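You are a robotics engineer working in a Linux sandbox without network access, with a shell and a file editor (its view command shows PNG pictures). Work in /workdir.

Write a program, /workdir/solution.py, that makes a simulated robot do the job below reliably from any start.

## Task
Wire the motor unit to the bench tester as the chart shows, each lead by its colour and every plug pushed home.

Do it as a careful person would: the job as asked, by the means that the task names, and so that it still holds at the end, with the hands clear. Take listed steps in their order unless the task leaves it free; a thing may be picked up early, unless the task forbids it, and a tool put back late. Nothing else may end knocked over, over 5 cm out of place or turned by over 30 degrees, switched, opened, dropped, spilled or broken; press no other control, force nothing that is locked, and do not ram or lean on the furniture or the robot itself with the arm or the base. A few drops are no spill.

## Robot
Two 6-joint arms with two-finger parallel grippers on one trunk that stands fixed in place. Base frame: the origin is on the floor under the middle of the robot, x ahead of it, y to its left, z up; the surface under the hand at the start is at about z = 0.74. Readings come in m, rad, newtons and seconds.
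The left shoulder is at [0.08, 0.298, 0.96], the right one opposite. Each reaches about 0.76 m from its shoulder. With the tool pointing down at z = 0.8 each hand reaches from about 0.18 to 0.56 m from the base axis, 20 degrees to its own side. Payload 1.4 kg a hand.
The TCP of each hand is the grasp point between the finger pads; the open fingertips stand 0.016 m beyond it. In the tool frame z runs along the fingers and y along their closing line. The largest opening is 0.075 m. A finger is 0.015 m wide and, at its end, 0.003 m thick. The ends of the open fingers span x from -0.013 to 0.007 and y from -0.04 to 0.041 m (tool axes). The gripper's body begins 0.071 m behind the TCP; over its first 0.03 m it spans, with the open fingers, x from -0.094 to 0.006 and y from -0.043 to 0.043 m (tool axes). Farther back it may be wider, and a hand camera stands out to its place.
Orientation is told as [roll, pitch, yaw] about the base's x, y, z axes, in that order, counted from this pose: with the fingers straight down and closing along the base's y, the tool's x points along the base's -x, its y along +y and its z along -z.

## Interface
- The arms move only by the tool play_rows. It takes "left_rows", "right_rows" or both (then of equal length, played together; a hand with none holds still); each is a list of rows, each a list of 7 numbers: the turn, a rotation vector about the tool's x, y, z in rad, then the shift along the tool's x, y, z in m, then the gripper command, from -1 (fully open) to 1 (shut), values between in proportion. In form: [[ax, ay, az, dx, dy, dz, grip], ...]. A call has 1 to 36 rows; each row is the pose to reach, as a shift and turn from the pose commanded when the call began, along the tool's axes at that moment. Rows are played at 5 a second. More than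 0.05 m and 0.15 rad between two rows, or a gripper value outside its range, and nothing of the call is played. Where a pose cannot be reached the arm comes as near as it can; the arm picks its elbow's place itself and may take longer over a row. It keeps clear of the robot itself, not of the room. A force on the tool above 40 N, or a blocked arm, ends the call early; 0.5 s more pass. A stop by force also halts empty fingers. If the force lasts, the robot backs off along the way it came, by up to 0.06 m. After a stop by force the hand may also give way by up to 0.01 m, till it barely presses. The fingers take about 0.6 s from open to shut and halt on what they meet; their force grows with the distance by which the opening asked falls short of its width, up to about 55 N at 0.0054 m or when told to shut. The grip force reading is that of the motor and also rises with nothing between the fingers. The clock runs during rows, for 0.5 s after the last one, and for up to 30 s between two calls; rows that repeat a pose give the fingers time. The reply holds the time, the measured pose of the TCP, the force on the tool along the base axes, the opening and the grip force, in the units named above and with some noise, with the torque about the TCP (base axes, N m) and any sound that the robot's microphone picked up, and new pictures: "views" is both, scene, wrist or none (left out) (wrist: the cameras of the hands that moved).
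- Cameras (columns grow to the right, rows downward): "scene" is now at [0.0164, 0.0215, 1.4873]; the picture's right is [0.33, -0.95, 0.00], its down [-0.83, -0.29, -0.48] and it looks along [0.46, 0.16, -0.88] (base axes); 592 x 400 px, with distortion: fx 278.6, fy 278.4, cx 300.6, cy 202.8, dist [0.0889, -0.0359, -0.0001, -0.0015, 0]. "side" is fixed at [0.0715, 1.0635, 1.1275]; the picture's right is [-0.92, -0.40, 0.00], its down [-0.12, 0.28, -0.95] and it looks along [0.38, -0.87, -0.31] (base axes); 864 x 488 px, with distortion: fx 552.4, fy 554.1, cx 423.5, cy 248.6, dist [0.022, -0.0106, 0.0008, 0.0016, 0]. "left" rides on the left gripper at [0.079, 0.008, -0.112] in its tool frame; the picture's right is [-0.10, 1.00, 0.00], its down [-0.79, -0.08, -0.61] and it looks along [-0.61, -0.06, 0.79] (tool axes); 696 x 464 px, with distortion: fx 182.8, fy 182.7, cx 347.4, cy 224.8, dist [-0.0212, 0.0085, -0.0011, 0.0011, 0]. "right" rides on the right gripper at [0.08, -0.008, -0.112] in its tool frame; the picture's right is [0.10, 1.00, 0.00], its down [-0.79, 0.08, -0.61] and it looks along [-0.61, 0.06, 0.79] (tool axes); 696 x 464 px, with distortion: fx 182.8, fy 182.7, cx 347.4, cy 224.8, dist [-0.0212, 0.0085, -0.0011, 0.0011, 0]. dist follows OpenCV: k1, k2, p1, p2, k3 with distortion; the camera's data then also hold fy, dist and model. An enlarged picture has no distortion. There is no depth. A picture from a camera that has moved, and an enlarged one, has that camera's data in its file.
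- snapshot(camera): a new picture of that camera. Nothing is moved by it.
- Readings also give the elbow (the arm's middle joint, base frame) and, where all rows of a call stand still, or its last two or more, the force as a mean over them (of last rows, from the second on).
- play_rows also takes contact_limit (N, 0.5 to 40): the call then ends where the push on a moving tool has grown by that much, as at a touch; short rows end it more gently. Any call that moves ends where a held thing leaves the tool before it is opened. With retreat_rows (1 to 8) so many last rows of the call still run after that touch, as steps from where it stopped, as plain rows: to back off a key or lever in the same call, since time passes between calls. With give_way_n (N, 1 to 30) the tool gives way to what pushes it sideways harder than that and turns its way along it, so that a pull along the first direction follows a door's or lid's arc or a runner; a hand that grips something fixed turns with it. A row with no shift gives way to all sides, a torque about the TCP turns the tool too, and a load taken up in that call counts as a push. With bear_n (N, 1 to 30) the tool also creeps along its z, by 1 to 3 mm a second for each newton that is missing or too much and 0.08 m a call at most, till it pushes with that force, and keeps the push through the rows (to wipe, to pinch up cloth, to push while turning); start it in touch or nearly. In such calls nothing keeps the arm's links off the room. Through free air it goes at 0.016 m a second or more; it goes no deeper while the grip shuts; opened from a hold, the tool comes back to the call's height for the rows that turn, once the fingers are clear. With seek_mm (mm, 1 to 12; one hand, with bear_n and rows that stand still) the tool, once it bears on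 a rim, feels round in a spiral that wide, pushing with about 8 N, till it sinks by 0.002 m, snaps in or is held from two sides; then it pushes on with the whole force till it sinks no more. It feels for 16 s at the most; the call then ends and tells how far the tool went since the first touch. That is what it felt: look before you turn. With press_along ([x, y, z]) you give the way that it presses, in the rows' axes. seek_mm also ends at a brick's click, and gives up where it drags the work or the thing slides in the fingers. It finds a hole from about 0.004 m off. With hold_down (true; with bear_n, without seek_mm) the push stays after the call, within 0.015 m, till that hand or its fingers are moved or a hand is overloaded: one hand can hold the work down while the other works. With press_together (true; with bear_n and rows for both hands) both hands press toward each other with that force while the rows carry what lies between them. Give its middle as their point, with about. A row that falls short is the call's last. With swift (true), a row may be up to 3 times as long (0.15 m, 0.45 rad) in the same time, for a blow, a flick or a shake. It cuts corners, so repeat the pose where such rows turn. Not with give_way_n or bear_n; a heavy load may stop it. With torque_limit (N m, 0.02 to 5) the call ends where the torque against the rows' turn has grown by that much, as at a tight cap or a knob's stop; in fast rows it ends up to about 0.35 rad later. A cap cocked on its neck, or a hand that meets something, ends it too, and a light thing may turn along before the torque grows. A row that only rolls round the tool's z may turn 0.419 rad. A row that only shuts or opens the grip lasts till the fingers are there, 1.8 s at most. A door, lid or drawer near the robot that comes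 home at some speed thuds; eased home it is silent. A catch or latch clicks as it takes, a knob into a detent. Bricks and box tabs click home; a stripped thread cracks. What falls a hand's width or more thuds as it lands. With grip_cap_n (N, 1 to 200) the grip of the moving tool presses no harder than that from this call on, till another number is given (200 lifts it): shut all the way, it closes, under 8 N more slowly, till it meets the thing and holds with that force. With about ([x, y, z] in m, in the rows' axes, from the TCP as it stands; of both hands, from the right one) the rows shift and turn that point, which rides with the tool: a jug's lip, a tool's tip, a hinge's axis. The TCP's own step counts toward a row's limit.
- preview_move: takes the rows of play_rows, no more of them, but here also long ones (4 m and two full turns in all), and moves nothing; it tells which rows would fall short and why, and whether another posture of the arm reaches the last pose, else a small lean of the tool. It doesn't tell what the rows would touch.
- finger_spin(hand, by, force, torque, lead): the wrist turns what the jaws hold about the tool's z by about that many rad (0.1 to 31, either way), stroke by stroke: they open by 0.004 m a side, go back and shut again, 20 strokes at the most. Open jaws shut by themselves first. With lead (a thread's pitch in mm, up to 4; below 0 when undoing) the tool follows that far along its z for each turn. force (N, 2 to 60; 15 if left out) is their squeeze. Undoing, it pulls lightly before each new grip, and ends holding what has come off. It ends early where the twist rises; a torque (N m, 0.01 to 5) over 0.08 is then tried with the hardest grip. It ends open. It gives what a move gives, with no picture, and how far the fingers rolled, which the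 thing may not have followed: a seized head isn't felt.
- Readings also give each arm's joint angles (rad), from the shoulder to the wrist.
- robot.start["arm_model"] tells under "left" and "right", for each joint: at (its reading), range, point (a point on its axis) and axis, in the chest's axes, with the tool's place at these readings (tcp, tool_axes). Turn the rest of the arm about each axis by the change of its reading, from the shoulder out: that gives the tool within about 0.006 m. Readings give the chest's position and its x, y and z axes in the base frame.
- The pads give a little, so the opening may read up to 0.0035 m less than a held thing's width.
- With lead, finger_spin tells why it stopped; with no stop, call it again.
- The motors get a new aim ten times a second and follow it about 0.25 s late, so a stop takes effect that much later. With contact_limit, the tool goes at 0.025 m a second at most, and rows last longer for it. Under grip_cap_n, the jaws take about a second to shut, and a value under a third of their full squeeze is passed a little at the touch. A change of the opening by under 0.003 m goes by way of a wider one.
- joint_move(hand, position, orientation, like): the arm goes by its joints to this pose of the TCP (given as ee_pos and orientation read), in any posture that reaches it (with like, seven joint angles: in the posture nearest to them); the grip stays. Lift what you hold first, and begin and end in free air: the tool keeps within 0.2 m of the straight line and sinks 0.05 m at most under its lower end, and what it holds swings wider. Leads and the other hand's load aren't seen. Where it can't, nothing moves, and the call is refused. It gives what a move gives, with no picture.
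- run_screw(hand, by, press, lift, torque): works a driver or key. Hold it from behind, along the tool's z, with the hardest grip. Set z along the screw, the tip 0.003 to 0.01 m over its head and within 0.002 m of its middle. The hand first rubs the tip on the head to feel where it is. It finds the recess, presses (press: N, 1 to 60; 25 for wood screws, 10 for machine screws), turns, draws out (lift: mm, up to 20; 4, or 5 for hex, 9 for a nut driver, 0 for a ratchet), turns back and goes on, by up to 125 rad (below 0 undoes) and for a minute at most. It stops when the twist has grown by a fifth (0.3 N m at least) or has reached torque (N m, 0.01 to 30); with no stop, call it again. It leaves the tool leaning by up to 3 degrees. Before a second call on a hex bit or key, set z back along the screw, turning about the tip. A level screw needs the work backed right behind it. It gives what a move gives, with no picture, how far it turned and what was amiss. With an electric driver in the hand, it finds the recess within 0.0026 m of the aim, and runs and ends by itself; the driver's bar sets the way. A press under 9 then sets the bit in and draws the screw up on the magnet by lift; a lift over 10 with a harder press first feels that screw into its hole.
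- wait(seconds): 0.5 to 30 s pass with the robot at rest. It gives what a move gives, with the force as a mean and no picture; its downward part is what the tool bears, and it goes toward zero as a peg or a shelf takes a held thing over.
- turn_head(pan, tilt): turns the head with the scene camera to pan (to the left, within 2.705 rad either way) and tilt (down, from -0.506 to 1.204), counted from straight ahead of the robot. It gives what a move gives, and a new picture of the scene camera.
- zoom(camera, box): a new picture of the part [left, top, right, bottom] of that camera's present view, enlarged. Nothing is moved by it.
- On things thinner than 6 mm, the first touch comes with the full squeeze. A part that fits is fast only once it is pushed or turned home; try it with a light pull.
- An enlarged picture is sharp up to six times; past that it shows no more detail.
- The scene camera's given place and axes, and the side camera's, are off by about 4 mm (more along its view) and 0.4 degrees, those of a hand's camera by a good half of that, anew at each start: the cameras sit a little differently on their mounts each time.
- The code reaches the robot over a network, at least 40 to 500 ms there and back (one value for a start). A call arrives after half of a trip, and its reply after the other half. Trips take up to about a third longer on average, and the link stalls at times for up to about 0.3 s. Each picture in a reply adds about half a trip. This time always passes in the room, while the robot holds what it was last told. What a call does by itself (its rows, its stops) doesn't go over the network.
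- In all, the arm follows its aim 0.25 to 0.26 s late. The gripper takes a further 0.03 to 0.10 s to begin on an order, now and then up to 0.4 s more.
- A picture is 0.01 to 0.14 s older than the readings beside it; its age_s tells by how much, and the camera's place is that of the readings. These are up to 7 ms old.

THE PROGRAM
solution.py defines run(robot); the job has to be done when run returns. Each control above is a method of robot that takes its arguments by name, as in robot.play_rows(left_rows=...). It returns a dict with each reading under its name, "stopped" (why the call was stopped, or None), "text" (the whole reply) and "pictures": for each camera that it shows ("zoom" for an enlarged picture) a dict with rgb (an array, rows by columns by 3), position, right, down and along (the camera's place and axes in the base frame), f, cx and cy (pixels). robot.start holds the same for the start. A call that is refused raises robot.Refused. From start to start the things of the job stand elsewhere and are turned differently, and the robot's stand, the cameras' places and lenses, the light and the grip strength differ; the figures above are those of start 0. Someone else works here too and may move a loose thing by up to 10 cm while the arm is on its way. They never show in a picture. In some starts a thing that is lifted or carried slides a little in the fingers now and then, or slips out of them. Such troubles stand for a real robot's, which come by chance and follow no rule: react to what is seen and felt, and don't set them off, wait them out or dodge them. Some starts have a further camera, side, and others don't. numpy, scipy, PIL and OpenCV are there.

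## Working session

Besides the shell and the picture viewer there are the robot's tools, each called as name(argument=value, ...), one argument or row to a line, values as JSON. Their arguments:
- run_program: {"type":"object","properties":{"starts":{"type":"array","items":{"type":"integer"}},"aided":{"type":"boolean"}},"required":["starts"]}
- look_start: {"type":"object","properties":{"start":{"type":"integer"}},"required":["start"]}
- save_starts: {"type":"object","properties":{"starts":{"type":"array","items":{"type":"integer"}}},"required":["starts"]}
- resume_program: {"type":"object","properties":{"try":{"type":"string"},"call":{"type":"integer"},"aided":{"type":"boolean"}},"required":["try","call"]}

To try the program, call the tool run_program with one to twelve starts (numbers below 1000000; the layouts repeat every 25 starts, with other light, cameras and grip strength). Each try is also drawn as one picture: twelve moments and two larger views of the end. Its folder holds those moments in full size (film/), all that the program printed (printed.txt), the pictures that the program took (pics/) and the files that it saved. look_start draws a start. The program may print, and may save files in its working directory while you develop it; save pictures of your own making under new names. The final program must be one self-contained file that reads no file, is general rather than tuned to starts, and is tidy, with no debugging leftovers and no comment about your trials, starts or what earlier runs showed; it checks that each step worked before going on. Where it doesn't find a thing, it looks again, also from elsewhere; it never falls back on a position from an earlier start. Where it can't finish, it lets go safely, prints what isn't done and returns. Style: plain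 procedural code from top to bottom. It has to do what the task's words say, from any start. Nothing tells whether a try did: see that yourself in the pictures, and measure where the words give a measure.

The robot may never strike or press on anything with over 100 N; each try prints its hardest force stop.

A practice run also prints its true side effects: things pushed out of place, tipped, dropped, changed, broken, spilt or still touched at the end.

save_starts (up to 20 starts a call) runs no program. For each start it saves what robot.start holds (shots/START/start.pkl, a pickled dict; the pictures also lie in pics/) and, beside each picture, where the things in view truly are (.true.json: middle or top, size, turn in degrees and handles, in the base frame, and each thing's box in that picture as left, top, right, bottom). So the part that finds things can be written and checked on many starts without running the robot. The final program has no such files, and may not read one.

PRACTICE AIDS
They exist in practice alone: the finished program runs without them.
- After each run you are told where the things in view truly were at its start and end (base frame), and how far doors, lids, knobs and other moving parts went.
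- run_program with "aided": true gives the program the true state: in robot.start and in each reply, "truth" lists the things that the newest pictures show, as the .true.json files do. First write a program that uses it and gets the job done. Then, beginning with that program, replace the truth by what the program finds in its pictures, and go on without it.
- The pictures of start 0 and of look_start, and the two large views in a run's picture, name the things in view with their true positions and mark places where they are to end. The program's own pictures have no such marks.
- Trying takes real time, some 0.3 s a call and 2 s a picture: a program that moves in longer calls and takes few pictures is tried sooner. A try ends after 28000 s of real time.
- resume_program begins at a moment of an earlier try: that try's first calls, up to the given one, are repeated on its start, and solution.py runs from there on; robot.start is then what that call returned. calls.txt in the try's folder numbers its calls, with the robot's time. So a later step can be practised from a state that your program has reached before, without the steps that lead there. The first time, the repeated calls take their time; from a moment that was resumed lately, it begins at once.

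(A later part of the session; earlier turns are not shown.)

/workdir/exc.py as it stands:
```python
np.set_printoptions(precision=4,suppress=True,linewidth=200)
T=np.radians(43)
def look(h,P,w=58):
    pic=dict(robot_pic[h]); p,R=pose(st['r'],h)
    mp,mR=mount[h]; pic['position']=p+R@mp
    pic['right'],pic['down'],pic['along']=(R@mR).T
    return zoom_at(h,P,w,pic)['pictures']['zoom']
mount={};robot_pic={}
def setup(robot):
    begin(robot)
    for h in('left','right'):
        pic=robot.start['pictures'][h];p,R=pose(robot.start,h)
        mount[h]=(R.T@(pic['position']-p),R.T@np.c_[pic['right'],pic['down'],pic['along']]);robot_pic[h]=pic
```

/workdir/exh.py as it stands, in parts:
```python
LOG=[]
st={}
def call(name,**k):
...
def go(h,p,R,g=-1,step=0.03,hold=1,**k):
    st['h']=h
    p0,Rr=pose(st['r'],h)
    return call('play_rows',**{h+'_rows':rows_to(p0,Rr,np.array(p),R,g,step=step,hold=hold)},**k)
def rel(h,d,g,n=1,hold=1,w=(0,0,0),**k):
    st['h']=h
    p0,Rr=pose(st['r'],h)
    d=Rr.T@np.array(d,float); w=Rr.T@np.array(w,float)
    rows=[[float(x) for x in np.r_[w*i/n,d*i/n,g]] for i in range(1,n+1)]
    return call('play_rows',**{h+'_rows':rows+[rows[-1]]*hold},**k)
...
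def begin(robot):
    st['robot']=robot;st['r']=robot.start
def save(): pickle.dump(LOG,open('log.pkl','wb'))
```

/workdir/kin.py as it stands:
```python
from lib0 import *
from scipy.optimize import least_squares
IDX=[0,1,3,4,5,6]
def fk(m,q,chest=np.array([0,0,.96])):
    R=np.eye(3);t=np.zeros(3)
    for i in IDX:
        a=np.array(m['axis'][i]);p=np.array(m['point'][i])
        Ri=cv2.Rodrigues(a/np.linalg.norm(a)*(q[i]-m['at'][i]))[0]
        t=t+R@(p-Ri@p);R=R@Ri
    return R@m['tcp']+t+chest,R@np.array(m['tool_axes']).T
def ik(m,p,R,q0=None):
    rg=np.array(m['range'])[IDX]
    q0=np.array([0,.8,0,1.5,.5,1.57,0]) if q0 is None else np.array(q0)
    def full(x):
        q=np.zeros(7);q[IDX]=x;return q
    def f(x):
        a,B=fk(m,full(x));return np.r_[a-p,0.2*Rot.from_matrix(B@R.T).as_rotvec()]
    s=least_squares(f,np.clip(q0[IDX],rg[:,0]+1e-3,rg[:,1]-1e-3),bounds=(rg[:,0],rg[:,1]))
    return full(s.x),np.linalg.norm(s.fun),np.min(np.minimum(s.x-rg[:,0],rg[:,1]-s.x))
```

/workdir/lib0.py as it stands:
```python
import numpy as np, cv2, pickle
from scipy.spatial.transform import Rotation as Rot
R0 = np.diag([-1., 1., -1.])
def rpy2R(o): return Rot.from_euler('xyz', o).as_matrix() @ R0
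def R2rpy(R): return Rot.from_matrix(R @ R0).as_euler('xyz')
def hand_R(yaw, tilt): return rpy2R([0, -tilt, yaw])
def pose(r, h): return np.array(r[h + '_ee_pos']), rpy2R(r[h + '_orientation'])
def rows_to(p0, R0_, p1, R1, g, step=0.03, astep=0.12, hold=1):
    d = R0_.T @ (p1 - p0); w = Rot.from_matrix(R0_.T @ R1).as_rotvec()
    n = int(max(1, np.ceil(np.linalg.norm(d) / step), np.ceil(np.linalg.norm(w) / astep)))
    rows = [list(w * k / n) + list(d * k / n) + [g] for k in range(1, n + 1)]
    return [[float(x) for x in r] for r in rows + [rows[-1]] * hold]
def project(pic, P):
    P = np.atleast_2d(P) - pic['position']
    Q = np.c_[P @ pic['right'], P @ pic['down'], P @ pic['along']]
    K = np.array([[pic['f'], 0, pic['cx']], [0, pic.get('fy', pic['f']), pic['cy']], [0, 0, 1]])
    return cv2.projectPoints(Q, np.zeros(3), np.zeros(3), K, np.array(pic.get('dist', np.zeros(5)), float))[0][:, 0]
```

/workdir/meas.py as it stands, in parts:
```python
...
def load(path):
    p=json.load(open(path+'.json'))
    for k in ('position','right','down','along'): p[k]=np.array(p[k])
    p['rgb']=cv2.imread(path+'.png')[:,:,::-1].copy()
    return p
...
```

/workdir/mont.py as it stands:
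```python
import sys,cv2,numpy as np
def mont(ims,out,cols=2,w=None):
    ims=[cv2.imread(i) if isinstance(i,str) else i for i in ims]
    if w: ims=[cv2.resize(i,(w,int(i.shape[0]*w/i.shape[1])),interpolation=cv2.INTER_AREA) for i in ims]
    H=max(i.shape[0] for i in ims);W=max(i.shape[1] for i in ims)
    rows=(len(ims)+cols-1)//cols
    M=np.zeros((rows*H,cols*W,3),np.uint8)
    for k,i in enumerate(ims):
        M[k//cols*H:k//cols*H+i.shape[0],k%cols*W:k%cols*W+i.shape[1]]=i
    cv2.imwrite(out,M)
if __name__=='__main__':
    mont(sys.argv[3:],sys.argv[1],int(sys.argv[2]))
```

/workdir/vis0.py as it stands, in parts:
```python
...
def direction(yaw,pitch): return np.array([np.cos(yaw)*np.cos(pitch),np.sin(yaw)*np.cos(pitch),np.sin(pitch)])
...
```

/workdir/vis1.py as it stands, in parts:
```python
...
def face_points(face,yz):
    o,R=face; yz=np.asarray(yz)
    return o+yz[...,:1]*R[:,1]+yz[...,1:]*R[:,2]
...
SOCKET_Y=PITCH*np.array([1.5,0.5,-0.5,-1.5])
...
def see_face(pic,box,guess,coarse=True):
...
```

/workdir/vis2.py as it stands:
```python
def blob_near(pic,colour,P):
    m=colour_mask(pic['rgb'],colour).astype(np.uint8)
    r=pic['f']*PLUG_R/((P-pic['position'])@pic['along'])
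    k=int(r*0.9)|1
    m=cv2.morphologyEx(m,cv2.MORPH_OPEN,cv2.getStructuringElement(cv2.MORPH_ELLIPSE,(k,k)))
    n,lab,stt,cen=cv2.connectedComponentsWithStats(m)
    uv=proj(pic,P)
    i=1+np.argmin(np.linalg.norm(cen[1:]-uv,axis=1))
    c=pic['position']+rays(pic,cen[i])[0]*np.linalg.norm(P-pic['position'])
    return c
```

resume_program(
  try="007_start0",
  call=42,
  aided=true,
)

```text
start 0: the program ran to its end; ended at 80 s after 12 calls; force stops 1, the hardest at 41 N; side effects: none; picture: runs/008_start0/film.png
truly, at the start (base frame, m): red lead middle [0.404, 0.22, 0.743]; red plug middle [0.433, 0.593, 0.747], turned -28.0 degrees; red plug middle [0.433, -0.153, 0.747], turned -152.0 degrees; blue lead middle [0.304, 0.255, 0.743]; blue plug middle [0.341, 0.627, 0.747], turned -29.0 degrees; blue plug middle [0.325, -0.119, 0.747], turned -152.0 degrees; yellow lead middle [0.45, 0.22, 0.743]; yellow plug middle [0.479, 0.593, 0.747], turned -28.0 degrees; yellow plug middle [0.479, -0.153, 0.747], turned -152.0 degrees; green lead middle [0.324, 0.19, 0.743]; green plug middle [0.372, 0.562, 0.747], turned -31.0 degrees; green plug middle [0.336, -0.184, 0.747], turned -155.0 degrees
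truly, at the end (base frame, m): red lead middle [0.403, 0.22, 0.743]; red plug middle [0.433, 0.593, 0.747], turned -28.0 degrees; red plug middle [0.433, -0.153, 0.747], turned -152.0 degrees; blue lead middle [0.304, 0.255, 0.743]; blue plug middle [0.341, 0.627, 0.747], turned -29.0 degrees; blue plug middle [0.325, -0.119, 0.747], turned -152.0 degrees; yellow lead middle [0.439, 0.179, 0.748]; yellow plug middle [0.501, 0.436, 0.781], turned -91.0 degrees; yellow plug middle [0.478, -0.157, 0.747], turned -140.0 degrees; green lead middle [0.324, 0.19, 0.743]; green plug middle [0.372, 0.562, 0.747], turned -31.0 degrees; green plug middle [0.336, -0.184, 0.747], turned -155.0 degrees; new impeller middle [0.48, 0.79, 0.752], turned -80.0 degrees; wiring chart middle [0.77, 0.146, 0.891], turned -71.0 degrees; outlet guard middle [0.355, 0.82, 0.77], turned -90.0 degrees
econds': 0.5} stop None | [0.4932, 0.4393, 0.798] [-0.007, -0.728, 0.002] [-11.5, -0.5, 13.1] [-0.09, -0.06, -0.04] 0.0126 54.9
2 play_rows {'bear_n': 12, 'press_along': [-0.7465051573646073, 0.0026576486547179065, 0.6653743209139278]} stop None | [0.4967, 0.439, 0.7972] [-0.012, -0.71, 0.007] [-18.3, -2.3, 18.7] [-0.01, -0.31, -0.12] 0.0126 54.6
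     ['heard: snap']
3 zoom {'camera': 'side', 'box': [251, 275, 395, 357]} 5.95 times; it has an f, cx and cy of its own
[([0.502, 0.436, 0.782], -89.0, 90), ([0.478, -0.157, 0.747], -140.0, 90)]
4 play_rows {'bear_n': 18, 'press_along': [-0.7583432962004143, 0.0008221870480998521, 0.6518548681388743]} stop None | [0.4977, 0.4386, 0.7958] [-0.019, -0.684, 0.012] [-22.5, -1.5, 25.7] [-0.03, -0.24, -0.14] 0.0126 55.0
5 zoom {'camera': 'side', 'box': [251, 275, 395, 357]} 5.95 times; it has an f, cx and cy of its own
[([0.502, 0.436, 0.782], -90.0, 91), ([0.478, -0.157, 0.747], -140.0, 90)]
6 play_rows {'bear_n': 25, 'press_along': [-0.7749955297621985, 6.934403292861019e-06, 0.6319667149466994]} stop stopped in row 4 (left hand): the force on the tool passed its limit at 41 N (the readings are from after the stop); the commanded pose is now the measured one | [0.4969, 0.4396, 0.7968] [-0.021, -0.646, 0.016] [-3.0, 0.8, 7.7] [-0.01, -0.01, -0.04] 0.0126 54.9
     ['stops so far: 1, the hardest at 41 N', 'stopped in row 4 (left hand): the force on the tool passed its limit at 41 N (the readings are from after the stop); the commanded pose is now the measured one']
7 zoom {'camera': 'side', 'box': [251, 275, 395, 357]} 5.95 times; it has an f, cx and cy of its own
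[([0.501, 0.436, 0.781], -91.0, 93), ([0.478, -0.157, 0.747], -140.0, 90)]
8 play_rows {} stop None | [0.4969, 0.4395, 0.7955] [-0.021, -0.651, 0.014] [-1.0, -0.1, 3.6] [0.06, 0.08, 0.0] 0.0266 0.1
     ['stops so far: 1, the hardest at 41 N']
9 zoom {'camera': 'side', 'box': [251, 275, 395, 357]} 5.95 times; it has an f, cx and cy of its own
[([0.501, 0.436, 0.781], -91.0, 92), ([0.478, -0.157, 0.747], -140.0, 90)]
10 play_rows {} stop None | [0.4884, 0.4396, 0.8345] [-0.024, -0.656, 0.021] [1.2, 0.0, -2.1] [0.03, -0.01, 0.07] 0.0266 0.0
     ['stops so far: 1, the hardest at 41 N']
11 zoom {'camera': 'side', 'box': [251, 275, 395, 357]} 5.95 times; it has an f, cx and cy of its own
[([0.501, 0.436, 0.781], -91.0, 92), ([0.478, -0.157, 0.747], -140.0, 90)]
12 zoom {'camera': 'left', 'box': [283, 138, 399, 215]} 5.93 times; it has an f, cx and cy of its own
```

```bash
cd /workdir; P=runs/008_start0/pics; python3 -c "
from mont import mont
import glob
f=sorted(glob.glob('$P/*zoom.png'))
mont([f[i] for i in (-6,-4,-2,-1)],'tmp/a.png',2)"
```

```text
(no output)
```

View /workdir/tmp/a.png

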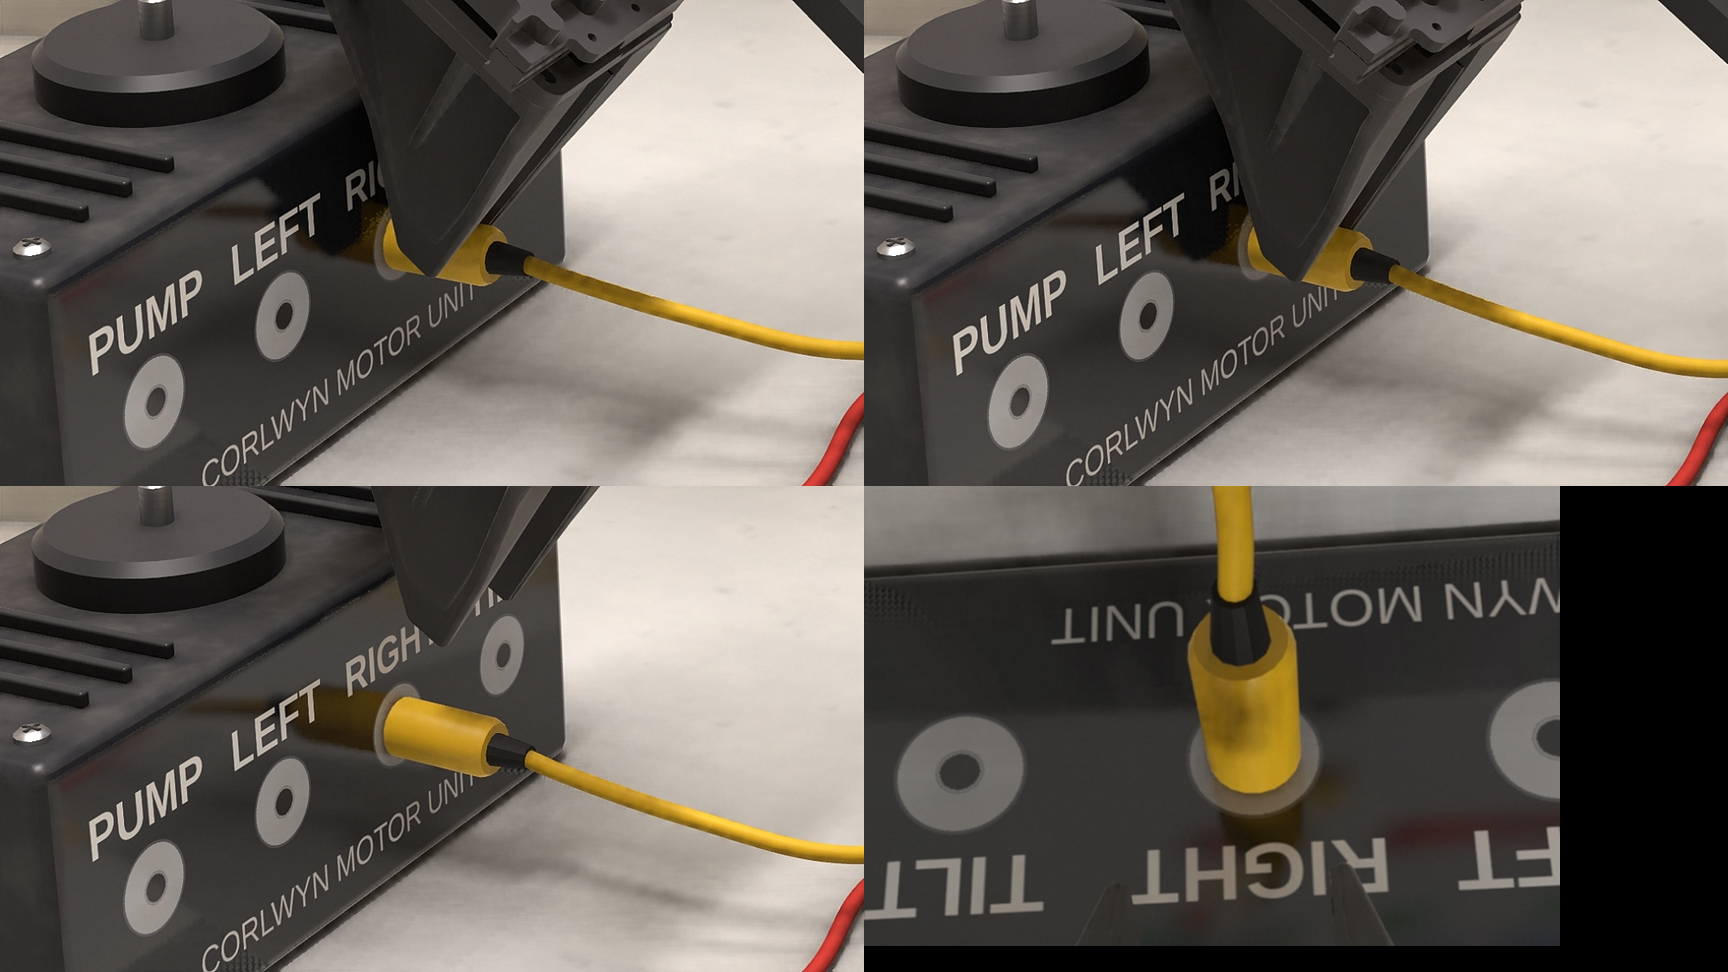

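```bash
cd /workdir; cat > ident.py <<'EOF'
from kin import *
np.set_printoptions(precision=4,suppress=True,linewidth=200)
def jac(m,q):
    p,R=fk(m,q);J=[]
    for i in IDX:
        d=np.zeros(7);d[i]=1e-5;a,B=fk(m,q+d);J.append(np.r_[a-p,Rot.from_matrix(B@R.T).as_rotvec()]/1e-5)
    return np.array(J).T
def chain(s0,logs,h):
    m=s0['arm_model'][h];cp,cR=pose(s0,h);out=[]
    for name,k,r in logs:
        if h+'_rows' in k:
            row=np.array(k[h+'_rows'][-1]);cp=cp+cR@row[3:6];cR=cR@Rot.from_rotvec(row[:3]).as_matrix()
        if h+'_ee_pos' in r:
            p,R=pose(r,h);q=np.array(r[h+'_joint angles'])
            J=jac(m,q);dq=np.linalg.solve(J,np.r_[cp-p,Rot.from_matrix(cR@R.T).as_rotvec()])
            tau=-J.T@np.r_[r[h+'_force'],r[h+'_torque']]
            out.append((q[IDX],dq,tau,cp-p,fk(m,q)[0]-p))
    return out
if __name__=='__main__':
    s0=pickle.load(open('shots/0/start.pkl','rb'))
    L=sum([pickle.load(open(f'runs/{n}_start0/log.pkl','rb')) for n in('006','007')],[])
    o=chain(s0,L,'left')
    for i,(q,dq,tau,e,fe) in enumerate(o):
        print(np.round((q-o[i-1][0])*1000).astype(int),'| dq',np.round(dq*1000).astype(int),'| tau',np.round(tau,2),np.round(e*1000,1),np.round(fe*1000,1))
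    D=np.array([x[1] for x in o[6:]]);Tq=np.array([x[2] for x in o[6:]])
    for j in range(6): print(j,np.polyfit(D[:,j],Tq[:,j],1),np.corrcoef(D[:,j],Tq[:,j])[0,1])
EOF
python3 ident.py
```

```text
[-675  -98 -857 1632  253   31] | dq [ 3  2  3  5 -1  7] | tau [ 0.04 -0.38 -1.37 -1.12  0.02 -0.05] [ 0.4 -2.3 -1.2] [0.3 0.2 0.1]
[  569    54   591 -1276   384   721] | dq [-1  2 -2 -2  7  4] | tau [ 0.4   0.84  0.45  0.07 -0.17  0.06] [-0.1  1.7  0. ] [ 0.2 -0.1 -0.1]
[ -16  168   44 -232    7  -10] | dq [-4  3  1 -5  1 -4] | tau [ 0.36  0.25 -1.07 -0.73 -0.21  0.13] [-1.2  1.9 -1.3] [-0.2 -0.   0. ]
[-26  91 -54 -40 -14 -27] | dq [-4  4 -3 -7 -6 -7] | tau [-0.08  0.35 -1.01 -0.73 -0.14  0.08] [ 0.6  1.8 -0.8] [-0.   0.1  0.1]
[ -7  33  -2 -42  -9  -8] | dq [ -2   6  -5   0 -10  -6] | tau [-0.54  0.59  0.07 -0.05  0.11 -0.06] [ 0.8  0.2 -1.7] [ 0.4 -0.2  0.2]
[-4  2 -3  0 -9  0] | dq [ 1  5  0 -2  0 -6] | tau [ 0.27 -0.18 -1.04 -0.61 -0.16  0.04] [-0.3 -0.5 -2. ] [-0.3 -0.  -0.5]
[  0 -67  -9  79  -1   0] | dq [ 1 -3 -5  6  1 -5] | tau [-0.22 -1.06 -0.04  0.19  0.16 -0.13] [1.  0.2 2.3] [0.1 0.1 0.1]
[ 128 -302  511 -245 -629 -728] | dq [-1  0 -6 11 -4 -6] | tau [ 0.27 -0.29  0.69  0.4  -0.21  0.03] [0.1 0.1 0.4] [ 0.3 -0.2  0.2]
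[  7  81 -68  -8   2   2] | dq [-2 -2 -4  8 -6 -2] | tau [-0.01  0.04 -1.28 -0.66  0.14 -0.08] [ 0.4 -0.1  1. ] [ 0.  -0.2 -0.4]
[ 0  0 -3  1  0  0] | dq [-1 -1 -2  8 -4 -1] | tau [ 0.07  0.18 -0.52 -0.3   0.03 -0.04] [-0.5 -0.3  0.2] [ 0.  -0.1 -0.5]
[  8  -7 -47  56   2   3] | dq [-4 -2 -7 11 -3  0] | tau [ 0.15 -1.5  -1.01 -0.38 -0.13  0.05] [0.6 1.6 1.9] [-0.4  0.1 -0.4]
[  2   5 -37  25   2   0] | dq [-4  4 -3  8 -4  0] | tau [ 0.19 -0.01 -1.03 -0.55  0.01  0.02] [-1.4  0.8 -1.7] [-0.2 -0.3 -0.5]
[ 2 10  9 -9  0  2] | dq [-5  4  0 -5 -4  0] | tau [ 0.19  0.71  0.41  0.13 -0.01  0.02] [-0.1  1.5 -0.9] [-0.4 -0.8 -0.7]
[  0   6 -16   0   0   0] | dq [-1  5  1  0 -2  2] | tau [-0.04 -0.16 -1.04 -0.55  0.06 -0.01] [-1.3 -0.4 -2.4] [ 0.3 -0.6 -0.1]
[ 3  3 -9  5  1  3] | dq [-2  9 -3  0  0  0] | tau [ 0.36  0.92 -1.19 -0.73  0.08 -0.05] [-0.4  0.8 -2.7] [0.4 0.1 0.3]
[  2   7 -14  16   0   2] | dq [-1 10 -3 -9  1  1] | tau [ 0.8   2.55 -0.87 -0.71  0.08 -0.04] [ 1.3  0.8 -2.2] [ 0.3 -0.3 -0.2]
[  4   5 -10   9   7   5] | dq [ -2  11  -4 -13  -3  -1] | tau [ 1.25  2.8  -1.1  -0.89 -0.02  0.01] [ 2.4  1.4 -1.7] [-0.2 -0.1 -0.2]
[  1   4 -14  19   0   2] | dq [  1  14  -3 -28  -1   1] | tau [ 0.93  3.77 -0.92 -0.92  0.18 -0.09] [ 4.6  1.2 -1.7] [-0.1 -0.5 -0.1]
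[  2   5 -12  10   4   2] | dq [  2  15  -5 -31  -1   1] | tau [ 1.64  4.05 -0.44 -0.81 -0.1  -0.01] [ 5.9  1.3 -1.3] [-0.1  0.   0.2]
0 [100.1621   0.5715] 0.3673536375679252
1 [268.4838  -0.3675] 0.9322724000492837
2 [-4.0179 -0.6544] -0.014521742555607004
3 [17.5025 -0.3988] 0.5718426893600649
4 [13.3495  0.0513] 0.2507867726911416
5 [ 4.1556 -0.0214] 0.1927531455117379
```

```bash
cd /workdir; cat > ex7.py <<'EOF'
def tr(r,col='yellow'):
    return [(t['centre'],t['yaw'],t['tilt']) for t in r['truth'] if t['name']==col+' plug' and t['centre'][1]>0]
def run(robot):
    begin(robot)
    box,m,inh,ind=pickle.load(open('/workdir/runs/006_start0/state.pkl','rb'));mount.update(m)
    s0=pickle.load(open('/workdir/shots/0/start.pkl','rb'));robot_pic.update(s0['pictures']);side=robot_pic['side']
    h='left';call('wait',seconds=0.5)
    p,Rr=pose(st['r'],h)
    inh=Rr.T@np.array([0.0063,-0.0028,-0.0078]);ind=Rr.T@direction(np.radians(-1),np.radians(1.5))
    def err():
        p,Rr=pose(st['r'],h)
        r=look(h,p+Rr@inh,116)
        f,n,info=see_face(r,box,box['face'])
        tip=p+Rr@(inh+0.023*ind)
        e=(tip-face_points(f,[SOCKET_Y[2],0]))@f[1]
        print('   TIP',np.round(e*1000,1),tr(LOG[-1][2]))
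        return e,f
    for off,seek in(((0.003,0.003),0),((-0.003,-0.003),0),((0.004,0.0),6),((-0.002,-0.004),6)):
        print('=====',off,seek)
        e,f=err()
        p,Rr=pose(st['r'],h)
        go(h,p+f[1]@(np.r_[-0.012,off]-e),hand_R(0,T),1,step=0.005,hold=2)
        e,f=err()
        rel(h,f[1]@(np.r_[-0.004,off]-e),1,n=3,hold=2)
        e,f=err()
        p,Rr=pose(st['r'],h)
        k=dict(seek_mm=seek) if seek else {}
        t=st['r']['time']
        r=rel(h,[0,0,0],1,n=1,hold=14,bear_n=12,press_along=[float(x) for x in Rr.T@f[1][:,0]],**k)
        print('took',r['time']-t)
        e,f=err()
        go(h,p-f[1][:,0]*0.02,Rr,1,step=0.004,hold=2)
    err()
    save()
EOF
cat lib0.py vis0.py vis1.py vis2.py exh.py exc.py ex7.py > solution.py
```

```text
(no output)
```

resume_program(
  try="006_start0",
  call=20,
  aided=true,
)

```text
start 0: the program ran to its end; ended at 114 s after 34 calls; force stops 0; side effects: test yellow lead a is still touched; picture: runs/009_start0/film.png
truly, at the start (base frame, m): red lead middle [0.404, 0.22, 0.743]; red plug middle [0.433, 0.593, 0.747], turned -28.0 degrees; red plug middle [0.433, -0.153, 0.747], turned -152.0 degrees; blue lead middle [0.304, 0.255, 0.743]; blue plug middle [0.341, 0.627, 0.747], turned -29.0 degrees; blue plug middle [0.325, -0.119, 0.747], turned -152.0 degrees; yellow lead middle [0.45, 0.22, 0.743]; yellow plug middle [0.479, 0.593, 0.747], turned -28.0 degrees; yellow plug middle [0.479, -0.153, 0.747], turned -152.0 degrees; green lead middle [0.324, 0.19, 0.743]; green plug middle [0.372, 0.562, 0.747], turned -31.0 degrees; green plug middle [0.336, -0.184, 0.747], turned -155.0 degrees
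truly, at the end (base frame, m): red lead middle [0.403, 0.22, 0.743]; red plug middle [0.433, 0.593, 0.747], turned -28.0 degrees; red plug middle [0.433, -0.153, 0.747], turned -152.0 degrees; blue lead middle [0.304, 0.255, 0.743]; blue plug middle [0.341, 0.627, 0.747], turned -29.0 degrees; blue plug middle [0.325, -0.119, 0.747], turned -152.0 degrees; yellow lead middle [0.431, 0.177, 0.747]; yellow plug middle [0.475, 0.432, 0.781], turned -94.0 degrees; yellow plug middle [0.478, -0.157, 0.747], turned -139.0 degrees; green lead middle [0.324, 0.19, 0.743]; green plug middle [0.372, 0.562, 0.747], turned -31.0 degrees; green plug middle [0.336, -0.184, 0.747], turned -155.0 degrees; new impeller middle [0.48, 0.79, 0.752], turned -80.0 degrees; outlet guard middle [0.355, 0.82, 0.77], turned -90.0 degrees; wiring chart middle [0.77, 0.146, 0.891], turned -71.0 degrees
 [-5.   4.2  1.1] [([0.487, 0.44, 0.781], -91.0, 92)]
23 play_rows {'bear_n': 12, 'press_along': [-0.733641945321025, -0.0023041469283823094, 0.679532329600671], 'seek_mm': 6} stop None | [0.4951, 0.4438, 0.7937] [-0.017, -0.517, 0.047] [-24.5, 4.1, 10.1] [-0.49, -0.87, -0.18] 0.0126 54.5
     ['the left tool went since the first touch: [0.0034, 0.0007, 0.0043]']
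took 20.0
24 zoom {'camera': 'left', 'box': [228, 132, 460, 287]} 2.93 times; it has an f, cx and cy of its own
   TIP [  0.7   8.  -10.2] [([0.493, 0.443, 0.776], -81.0, 76)]
25 play_rows {} stop None | [0.4873, 0.4459, 0.7835] [-0.012, -0.86, 0.004] [-3.6, 1.8, -5.2] [0.05, 0.37, 0.07] 0.0126 54.6
===== (-0.002, -0.004) 6
26 zoom {'camera': 'left', 'box': [228, 132, 460, 287]} 2.93 times; it has an f, cx and cy of its own
   TIP [  0.8   6.5 -15.3] [([0.493, 0.442, 0.763], -92.0, 95)]
27 play_rows {} stop None | [0.4863, 0.4395, 0.8079] [0.026, -0.848, -0.049] [-4.1, 0.9, -4.0] [0.0, 0.0, 0.04] 0.0126 54.7
28 zoom {'camera': 'left', 'box': [228, 132, 460, 287]} 2.93 times; it has an f, cx and cy of its own
   TIP [ 0.8 -0.4 10. ] [([0.492, 0.436, 0.789], -93.0, 95)]
29 play_rows {} stop None | [0.4866, 0.4399, 0.7996] [0.037, -0.862, -0.059] [-1.8, 0.7, 1.2] [-0.02, 0.2, 0.09] 0.0126 54.8
30 zoom {'camera': 'left', 'box': [228, 132, 460, 287]} 2.93 times; it has an f, cx and cy of its own
   TIP [ 1.8 -0.5  3.4] [([0.494, 0.436, 0.782], -94.0, 96)]
31 play_rows {'bear_n': 12, 'press_along': [-0.6813117778229508, 0.010451827519594852, 0.7319187254751933], 'seek_mm': 6} stop stopped in row 15 (left hand): it sank and bears again, or is held from two sides; the commanded pose is now the measured one | [0.4944, 0.4396, 0.7986] [0.035, -0.808, -0.04] [0.0, 0.9, 1.2] [-0.02, 0.09, 0.0] 0.0126 55.1
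     ['the left tool went since the first touch: [0.0058, -0.0005, 0.0015]', 'heard: snap', 'stopped in row 15 (left hand): it sank and bears again, or is held from two sides; the commanded pose is now the measured one']
took 6.400000000000006
32 zoom {'camera': 'left', 'box': [228, 132, 460, 287]} 2.93 times; it has an f, cx and cy of its own
   TIP [ 9.8 -0.3  2. ] [([0.501, 0.436, 0.781], -91.0, 93)]
33 play_rows {} stop None | [0.4668, 0.4389, 0.7983] [0.031, -0.865, -0.052] [2.6, 1.2, -3.2] [0.0, 0.03, 0.06] 0.0126 54.5
     ['heard: pop']
34 zoom {'camera': 'left', 'box': [228, 132, 460, 287]} 2.93 times; it has an f, cx and cy of its own
   TIP [-16.5  -4.7   2.4] [([0.475, 0.432, 0.781], -94.0, 96)]
```

```bash
cd /workdir; grep -v zoom runs/009_start0/printed.txt | sed 's/.press_along.: \[[^]]*\]//' | cut -c1-260
```

```text
1 wait {'seconds': 0.5} stop None | [0.4666, 0.4383, 0.7873] [0.005, -0.75, -0.007] [-2.2, -0.6, 1.4] [-0.01, 0.0, 0.01] 0.0126 54.9
===== (0.003, 0.003) 0
   TIP [-18.6  -2.5 -10.6] [([0.473, 0.434, 0.77], -90.0, 90)]
3 play_rows {} stop None | [0.4715, 0.4429, 0.8] [0.0, -0.747, 0.002] [0.9, -0.7, -3.0] [0.05, -0.03, -0.02] 0.0126 54.6
   TIP [-13.4   0.3   1.4] [([0.479, 0.436, 0.782], -90.0, 90)]
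5 play_rows {} stop None | [0.4825, 0.4459, 0.8042] [0.003, -0.756, -0.005] [-3.2, -1.4, 1.1] [0.05, -0.04, -0.01] 0.0126 54.9
   TIP [-2.5  4.9  6.4] [([0.489, 0.441, 0.787], -90.0, 90)]
7 play_rows {'bear_n': 12, } stop None | [0.4909, 0.4413, 0.7877] [-0.03, -0.611, 0.035] [-14.9, 0.1, 3.6] [-0.01, -0.03, -0.06] 0.0126 54.9
took 5.299999999999997
   TIP [  1.    2.6 -14.4] [([0.493, 0.438, 0.77], -85.0, 81)]
9 play_rows {} stop None | [0.4846, 0.4474, 0.807] [0.017, -0.848, -0.025] [2.0, 1.4, -2.4] [-0.01, 0.09, 0.03] 0.0126 55.0
===== (-0.003, -0.003) 0
   TIP [ 0.7  5.  10.1] [([0.492, 0.441, 0.789], -93.0, 95)]
11 play_rows {} stop None | [0.4826, 0.4432, 0.8036] [0.019, -0.803, -0.025] [-2.2, -0.1, 2.2] [-0.02, -0.05, -0.02] 0.0126 55.1
   TIP [-2.   2.6  6.9] [([0.49, 0.439, 0.786], -91.0, 93)]
13 play_rows {} stop None | [0.4788, 0.4374, 0.7918] [0.019, -0.791, -0.026] [-3.1, -0.8, 2.0] [0.0, 0.04, -0.04] 0.0126 55.5
   TIP [-5.8 -3.  -5.2] [([0.486, 0.433, 0.775], -91.0, 92)]
15 play_rows {'bear_n': 12, } stop None | [0.4901, 0.4342, 0.7753] [-0.007, -0.656, 0.016] [-14.8, -1.0, 3.2] [0.01, -0.01, -0.07] 0.0126 55.0
took 5.299999999999997
   TIP [  0.8  -4.4 -25.9] [([0.493, 0.431, 0.757], -86.0, 84)]
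17 play_rows {} stop None | [0.4835, 0.4401, 0.8006] [0.045, -0.901, -0.056] [2.3, 1.4, -2.9] [-0.02, 0.07, 0.06] 0.0126 55.2
===== (0.004, 0.0) 6
   TIP [ 0.2 -2.2  5.3] [([0.493, 0.434, 0.783], -94.0, 98)]
19 play_rows {} stop None | [0.4774, 0.4466, 0.7998] [0.007, -0.786, -0.013] [-3.1, -0.9, 0.3] [-0.01, -0.02, 0.01] 0.0126 55.0
   TIP [-6.9  3.6  2.6] [([0.485, 0.44, 0.783], -91.0, 92)]
21 play_rows {} stop None | [0.4791, 0.4469, 0.7982] [0.007, -0.784, -0.014] [-2.8, -1.1, 1.6] [-0.03, -0.02, -0.03] 0.0126 54.8
   TIP [-5.   4.2  1.1] [([0.487, 0.44, 0.781], -91.0, 92)]
23 play_rows {'bear_n': 12, , 'seek_mm': 6} stop None | [0.4951, 0.4438, 0.7937] [-0.017, -0.517, 0.047] [-24.5, 4.1, 10.1] [-0.49, -0.87, -0.18] 0.0126 54.5
     ['the left tool went since the first touch: [0.0034, 0.0007, 0.0043]']
took 20.0
   TIP [  0.7   8.  -10.2] [([0.493, 0.443, 0.776], -81.0, 76)]
25 play_rows {} stop None | [0.4873, 0.4459, 0.7835] [-0.012, -0.86, 0.004] [-3.6, 1.8, -5.2] [0.05, 0.37, 0.07] 0.0126 54.6
===== (-0.002, -0.004) 6
   TIP [  0.8   6.5 -15.3] [([0.493, 0.442, 0.763], -92.0, 95)]
27 play_rows {} stop None | [0.4863, 0.4395, 0.8079] [0.026, -0.848, -0.049] [-4.1, 0.9, -4.0] [0.0, 0.0, 0.04] 0.0126 54.7
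   TIP [ 0.8 -0.4 10. ] [([0.492, 0.436, 0.789], -93.0, 95)]
29 play_rows {} stop None | [0.4866, 0.4399, 0.7996] [0.037, -0.862, -0.059] [-1.8, 0.7, 1.2] [-0.02, 0.2, 0.09] 0.0126 54.8
   TIP [ 1.8 -0.5  3.4] [([0.494, 0.436, 0.782], -94.0, 96)]
31 play_rows {'bear_n': 12, , 'seek_mm': 6} stop stopped in row 15 (left hand): it sank and bears again, or is held from two sides; the commanded pose is now the measured one | [0.4944, 0.4396, 0.7986] [0.035, -0.808, -0.04] [0.0, 0.9, 1.2] [-0.02, 0.09, 0.0] 
     ['the left tool went since the first touch: [0.0058, -0.0005, 0.0015]', 'heard: snap', 'stopped in row 15 (left hand): it sank and bears again, or is held from two sides; the commanded pose is now the measured one']
took 6.400000000000006
   TIP [ 9.8 -0.3  2. ] [([0.501, 0.436, 0.781], -91.0, 93)]
33 play_rows {} stop None | [0.4668, 0.4389, 0.7983] [0.031, -0.865, -0.052] [2.6, 1.2, -3.2] [0.0, 0.03, 0.06] 0.0126 54.5
     ['heard: pop']
   TIP [-16.5  -4.7   2.4] [([0.475, 0.432, 0.781], -94.0, 96)]
```

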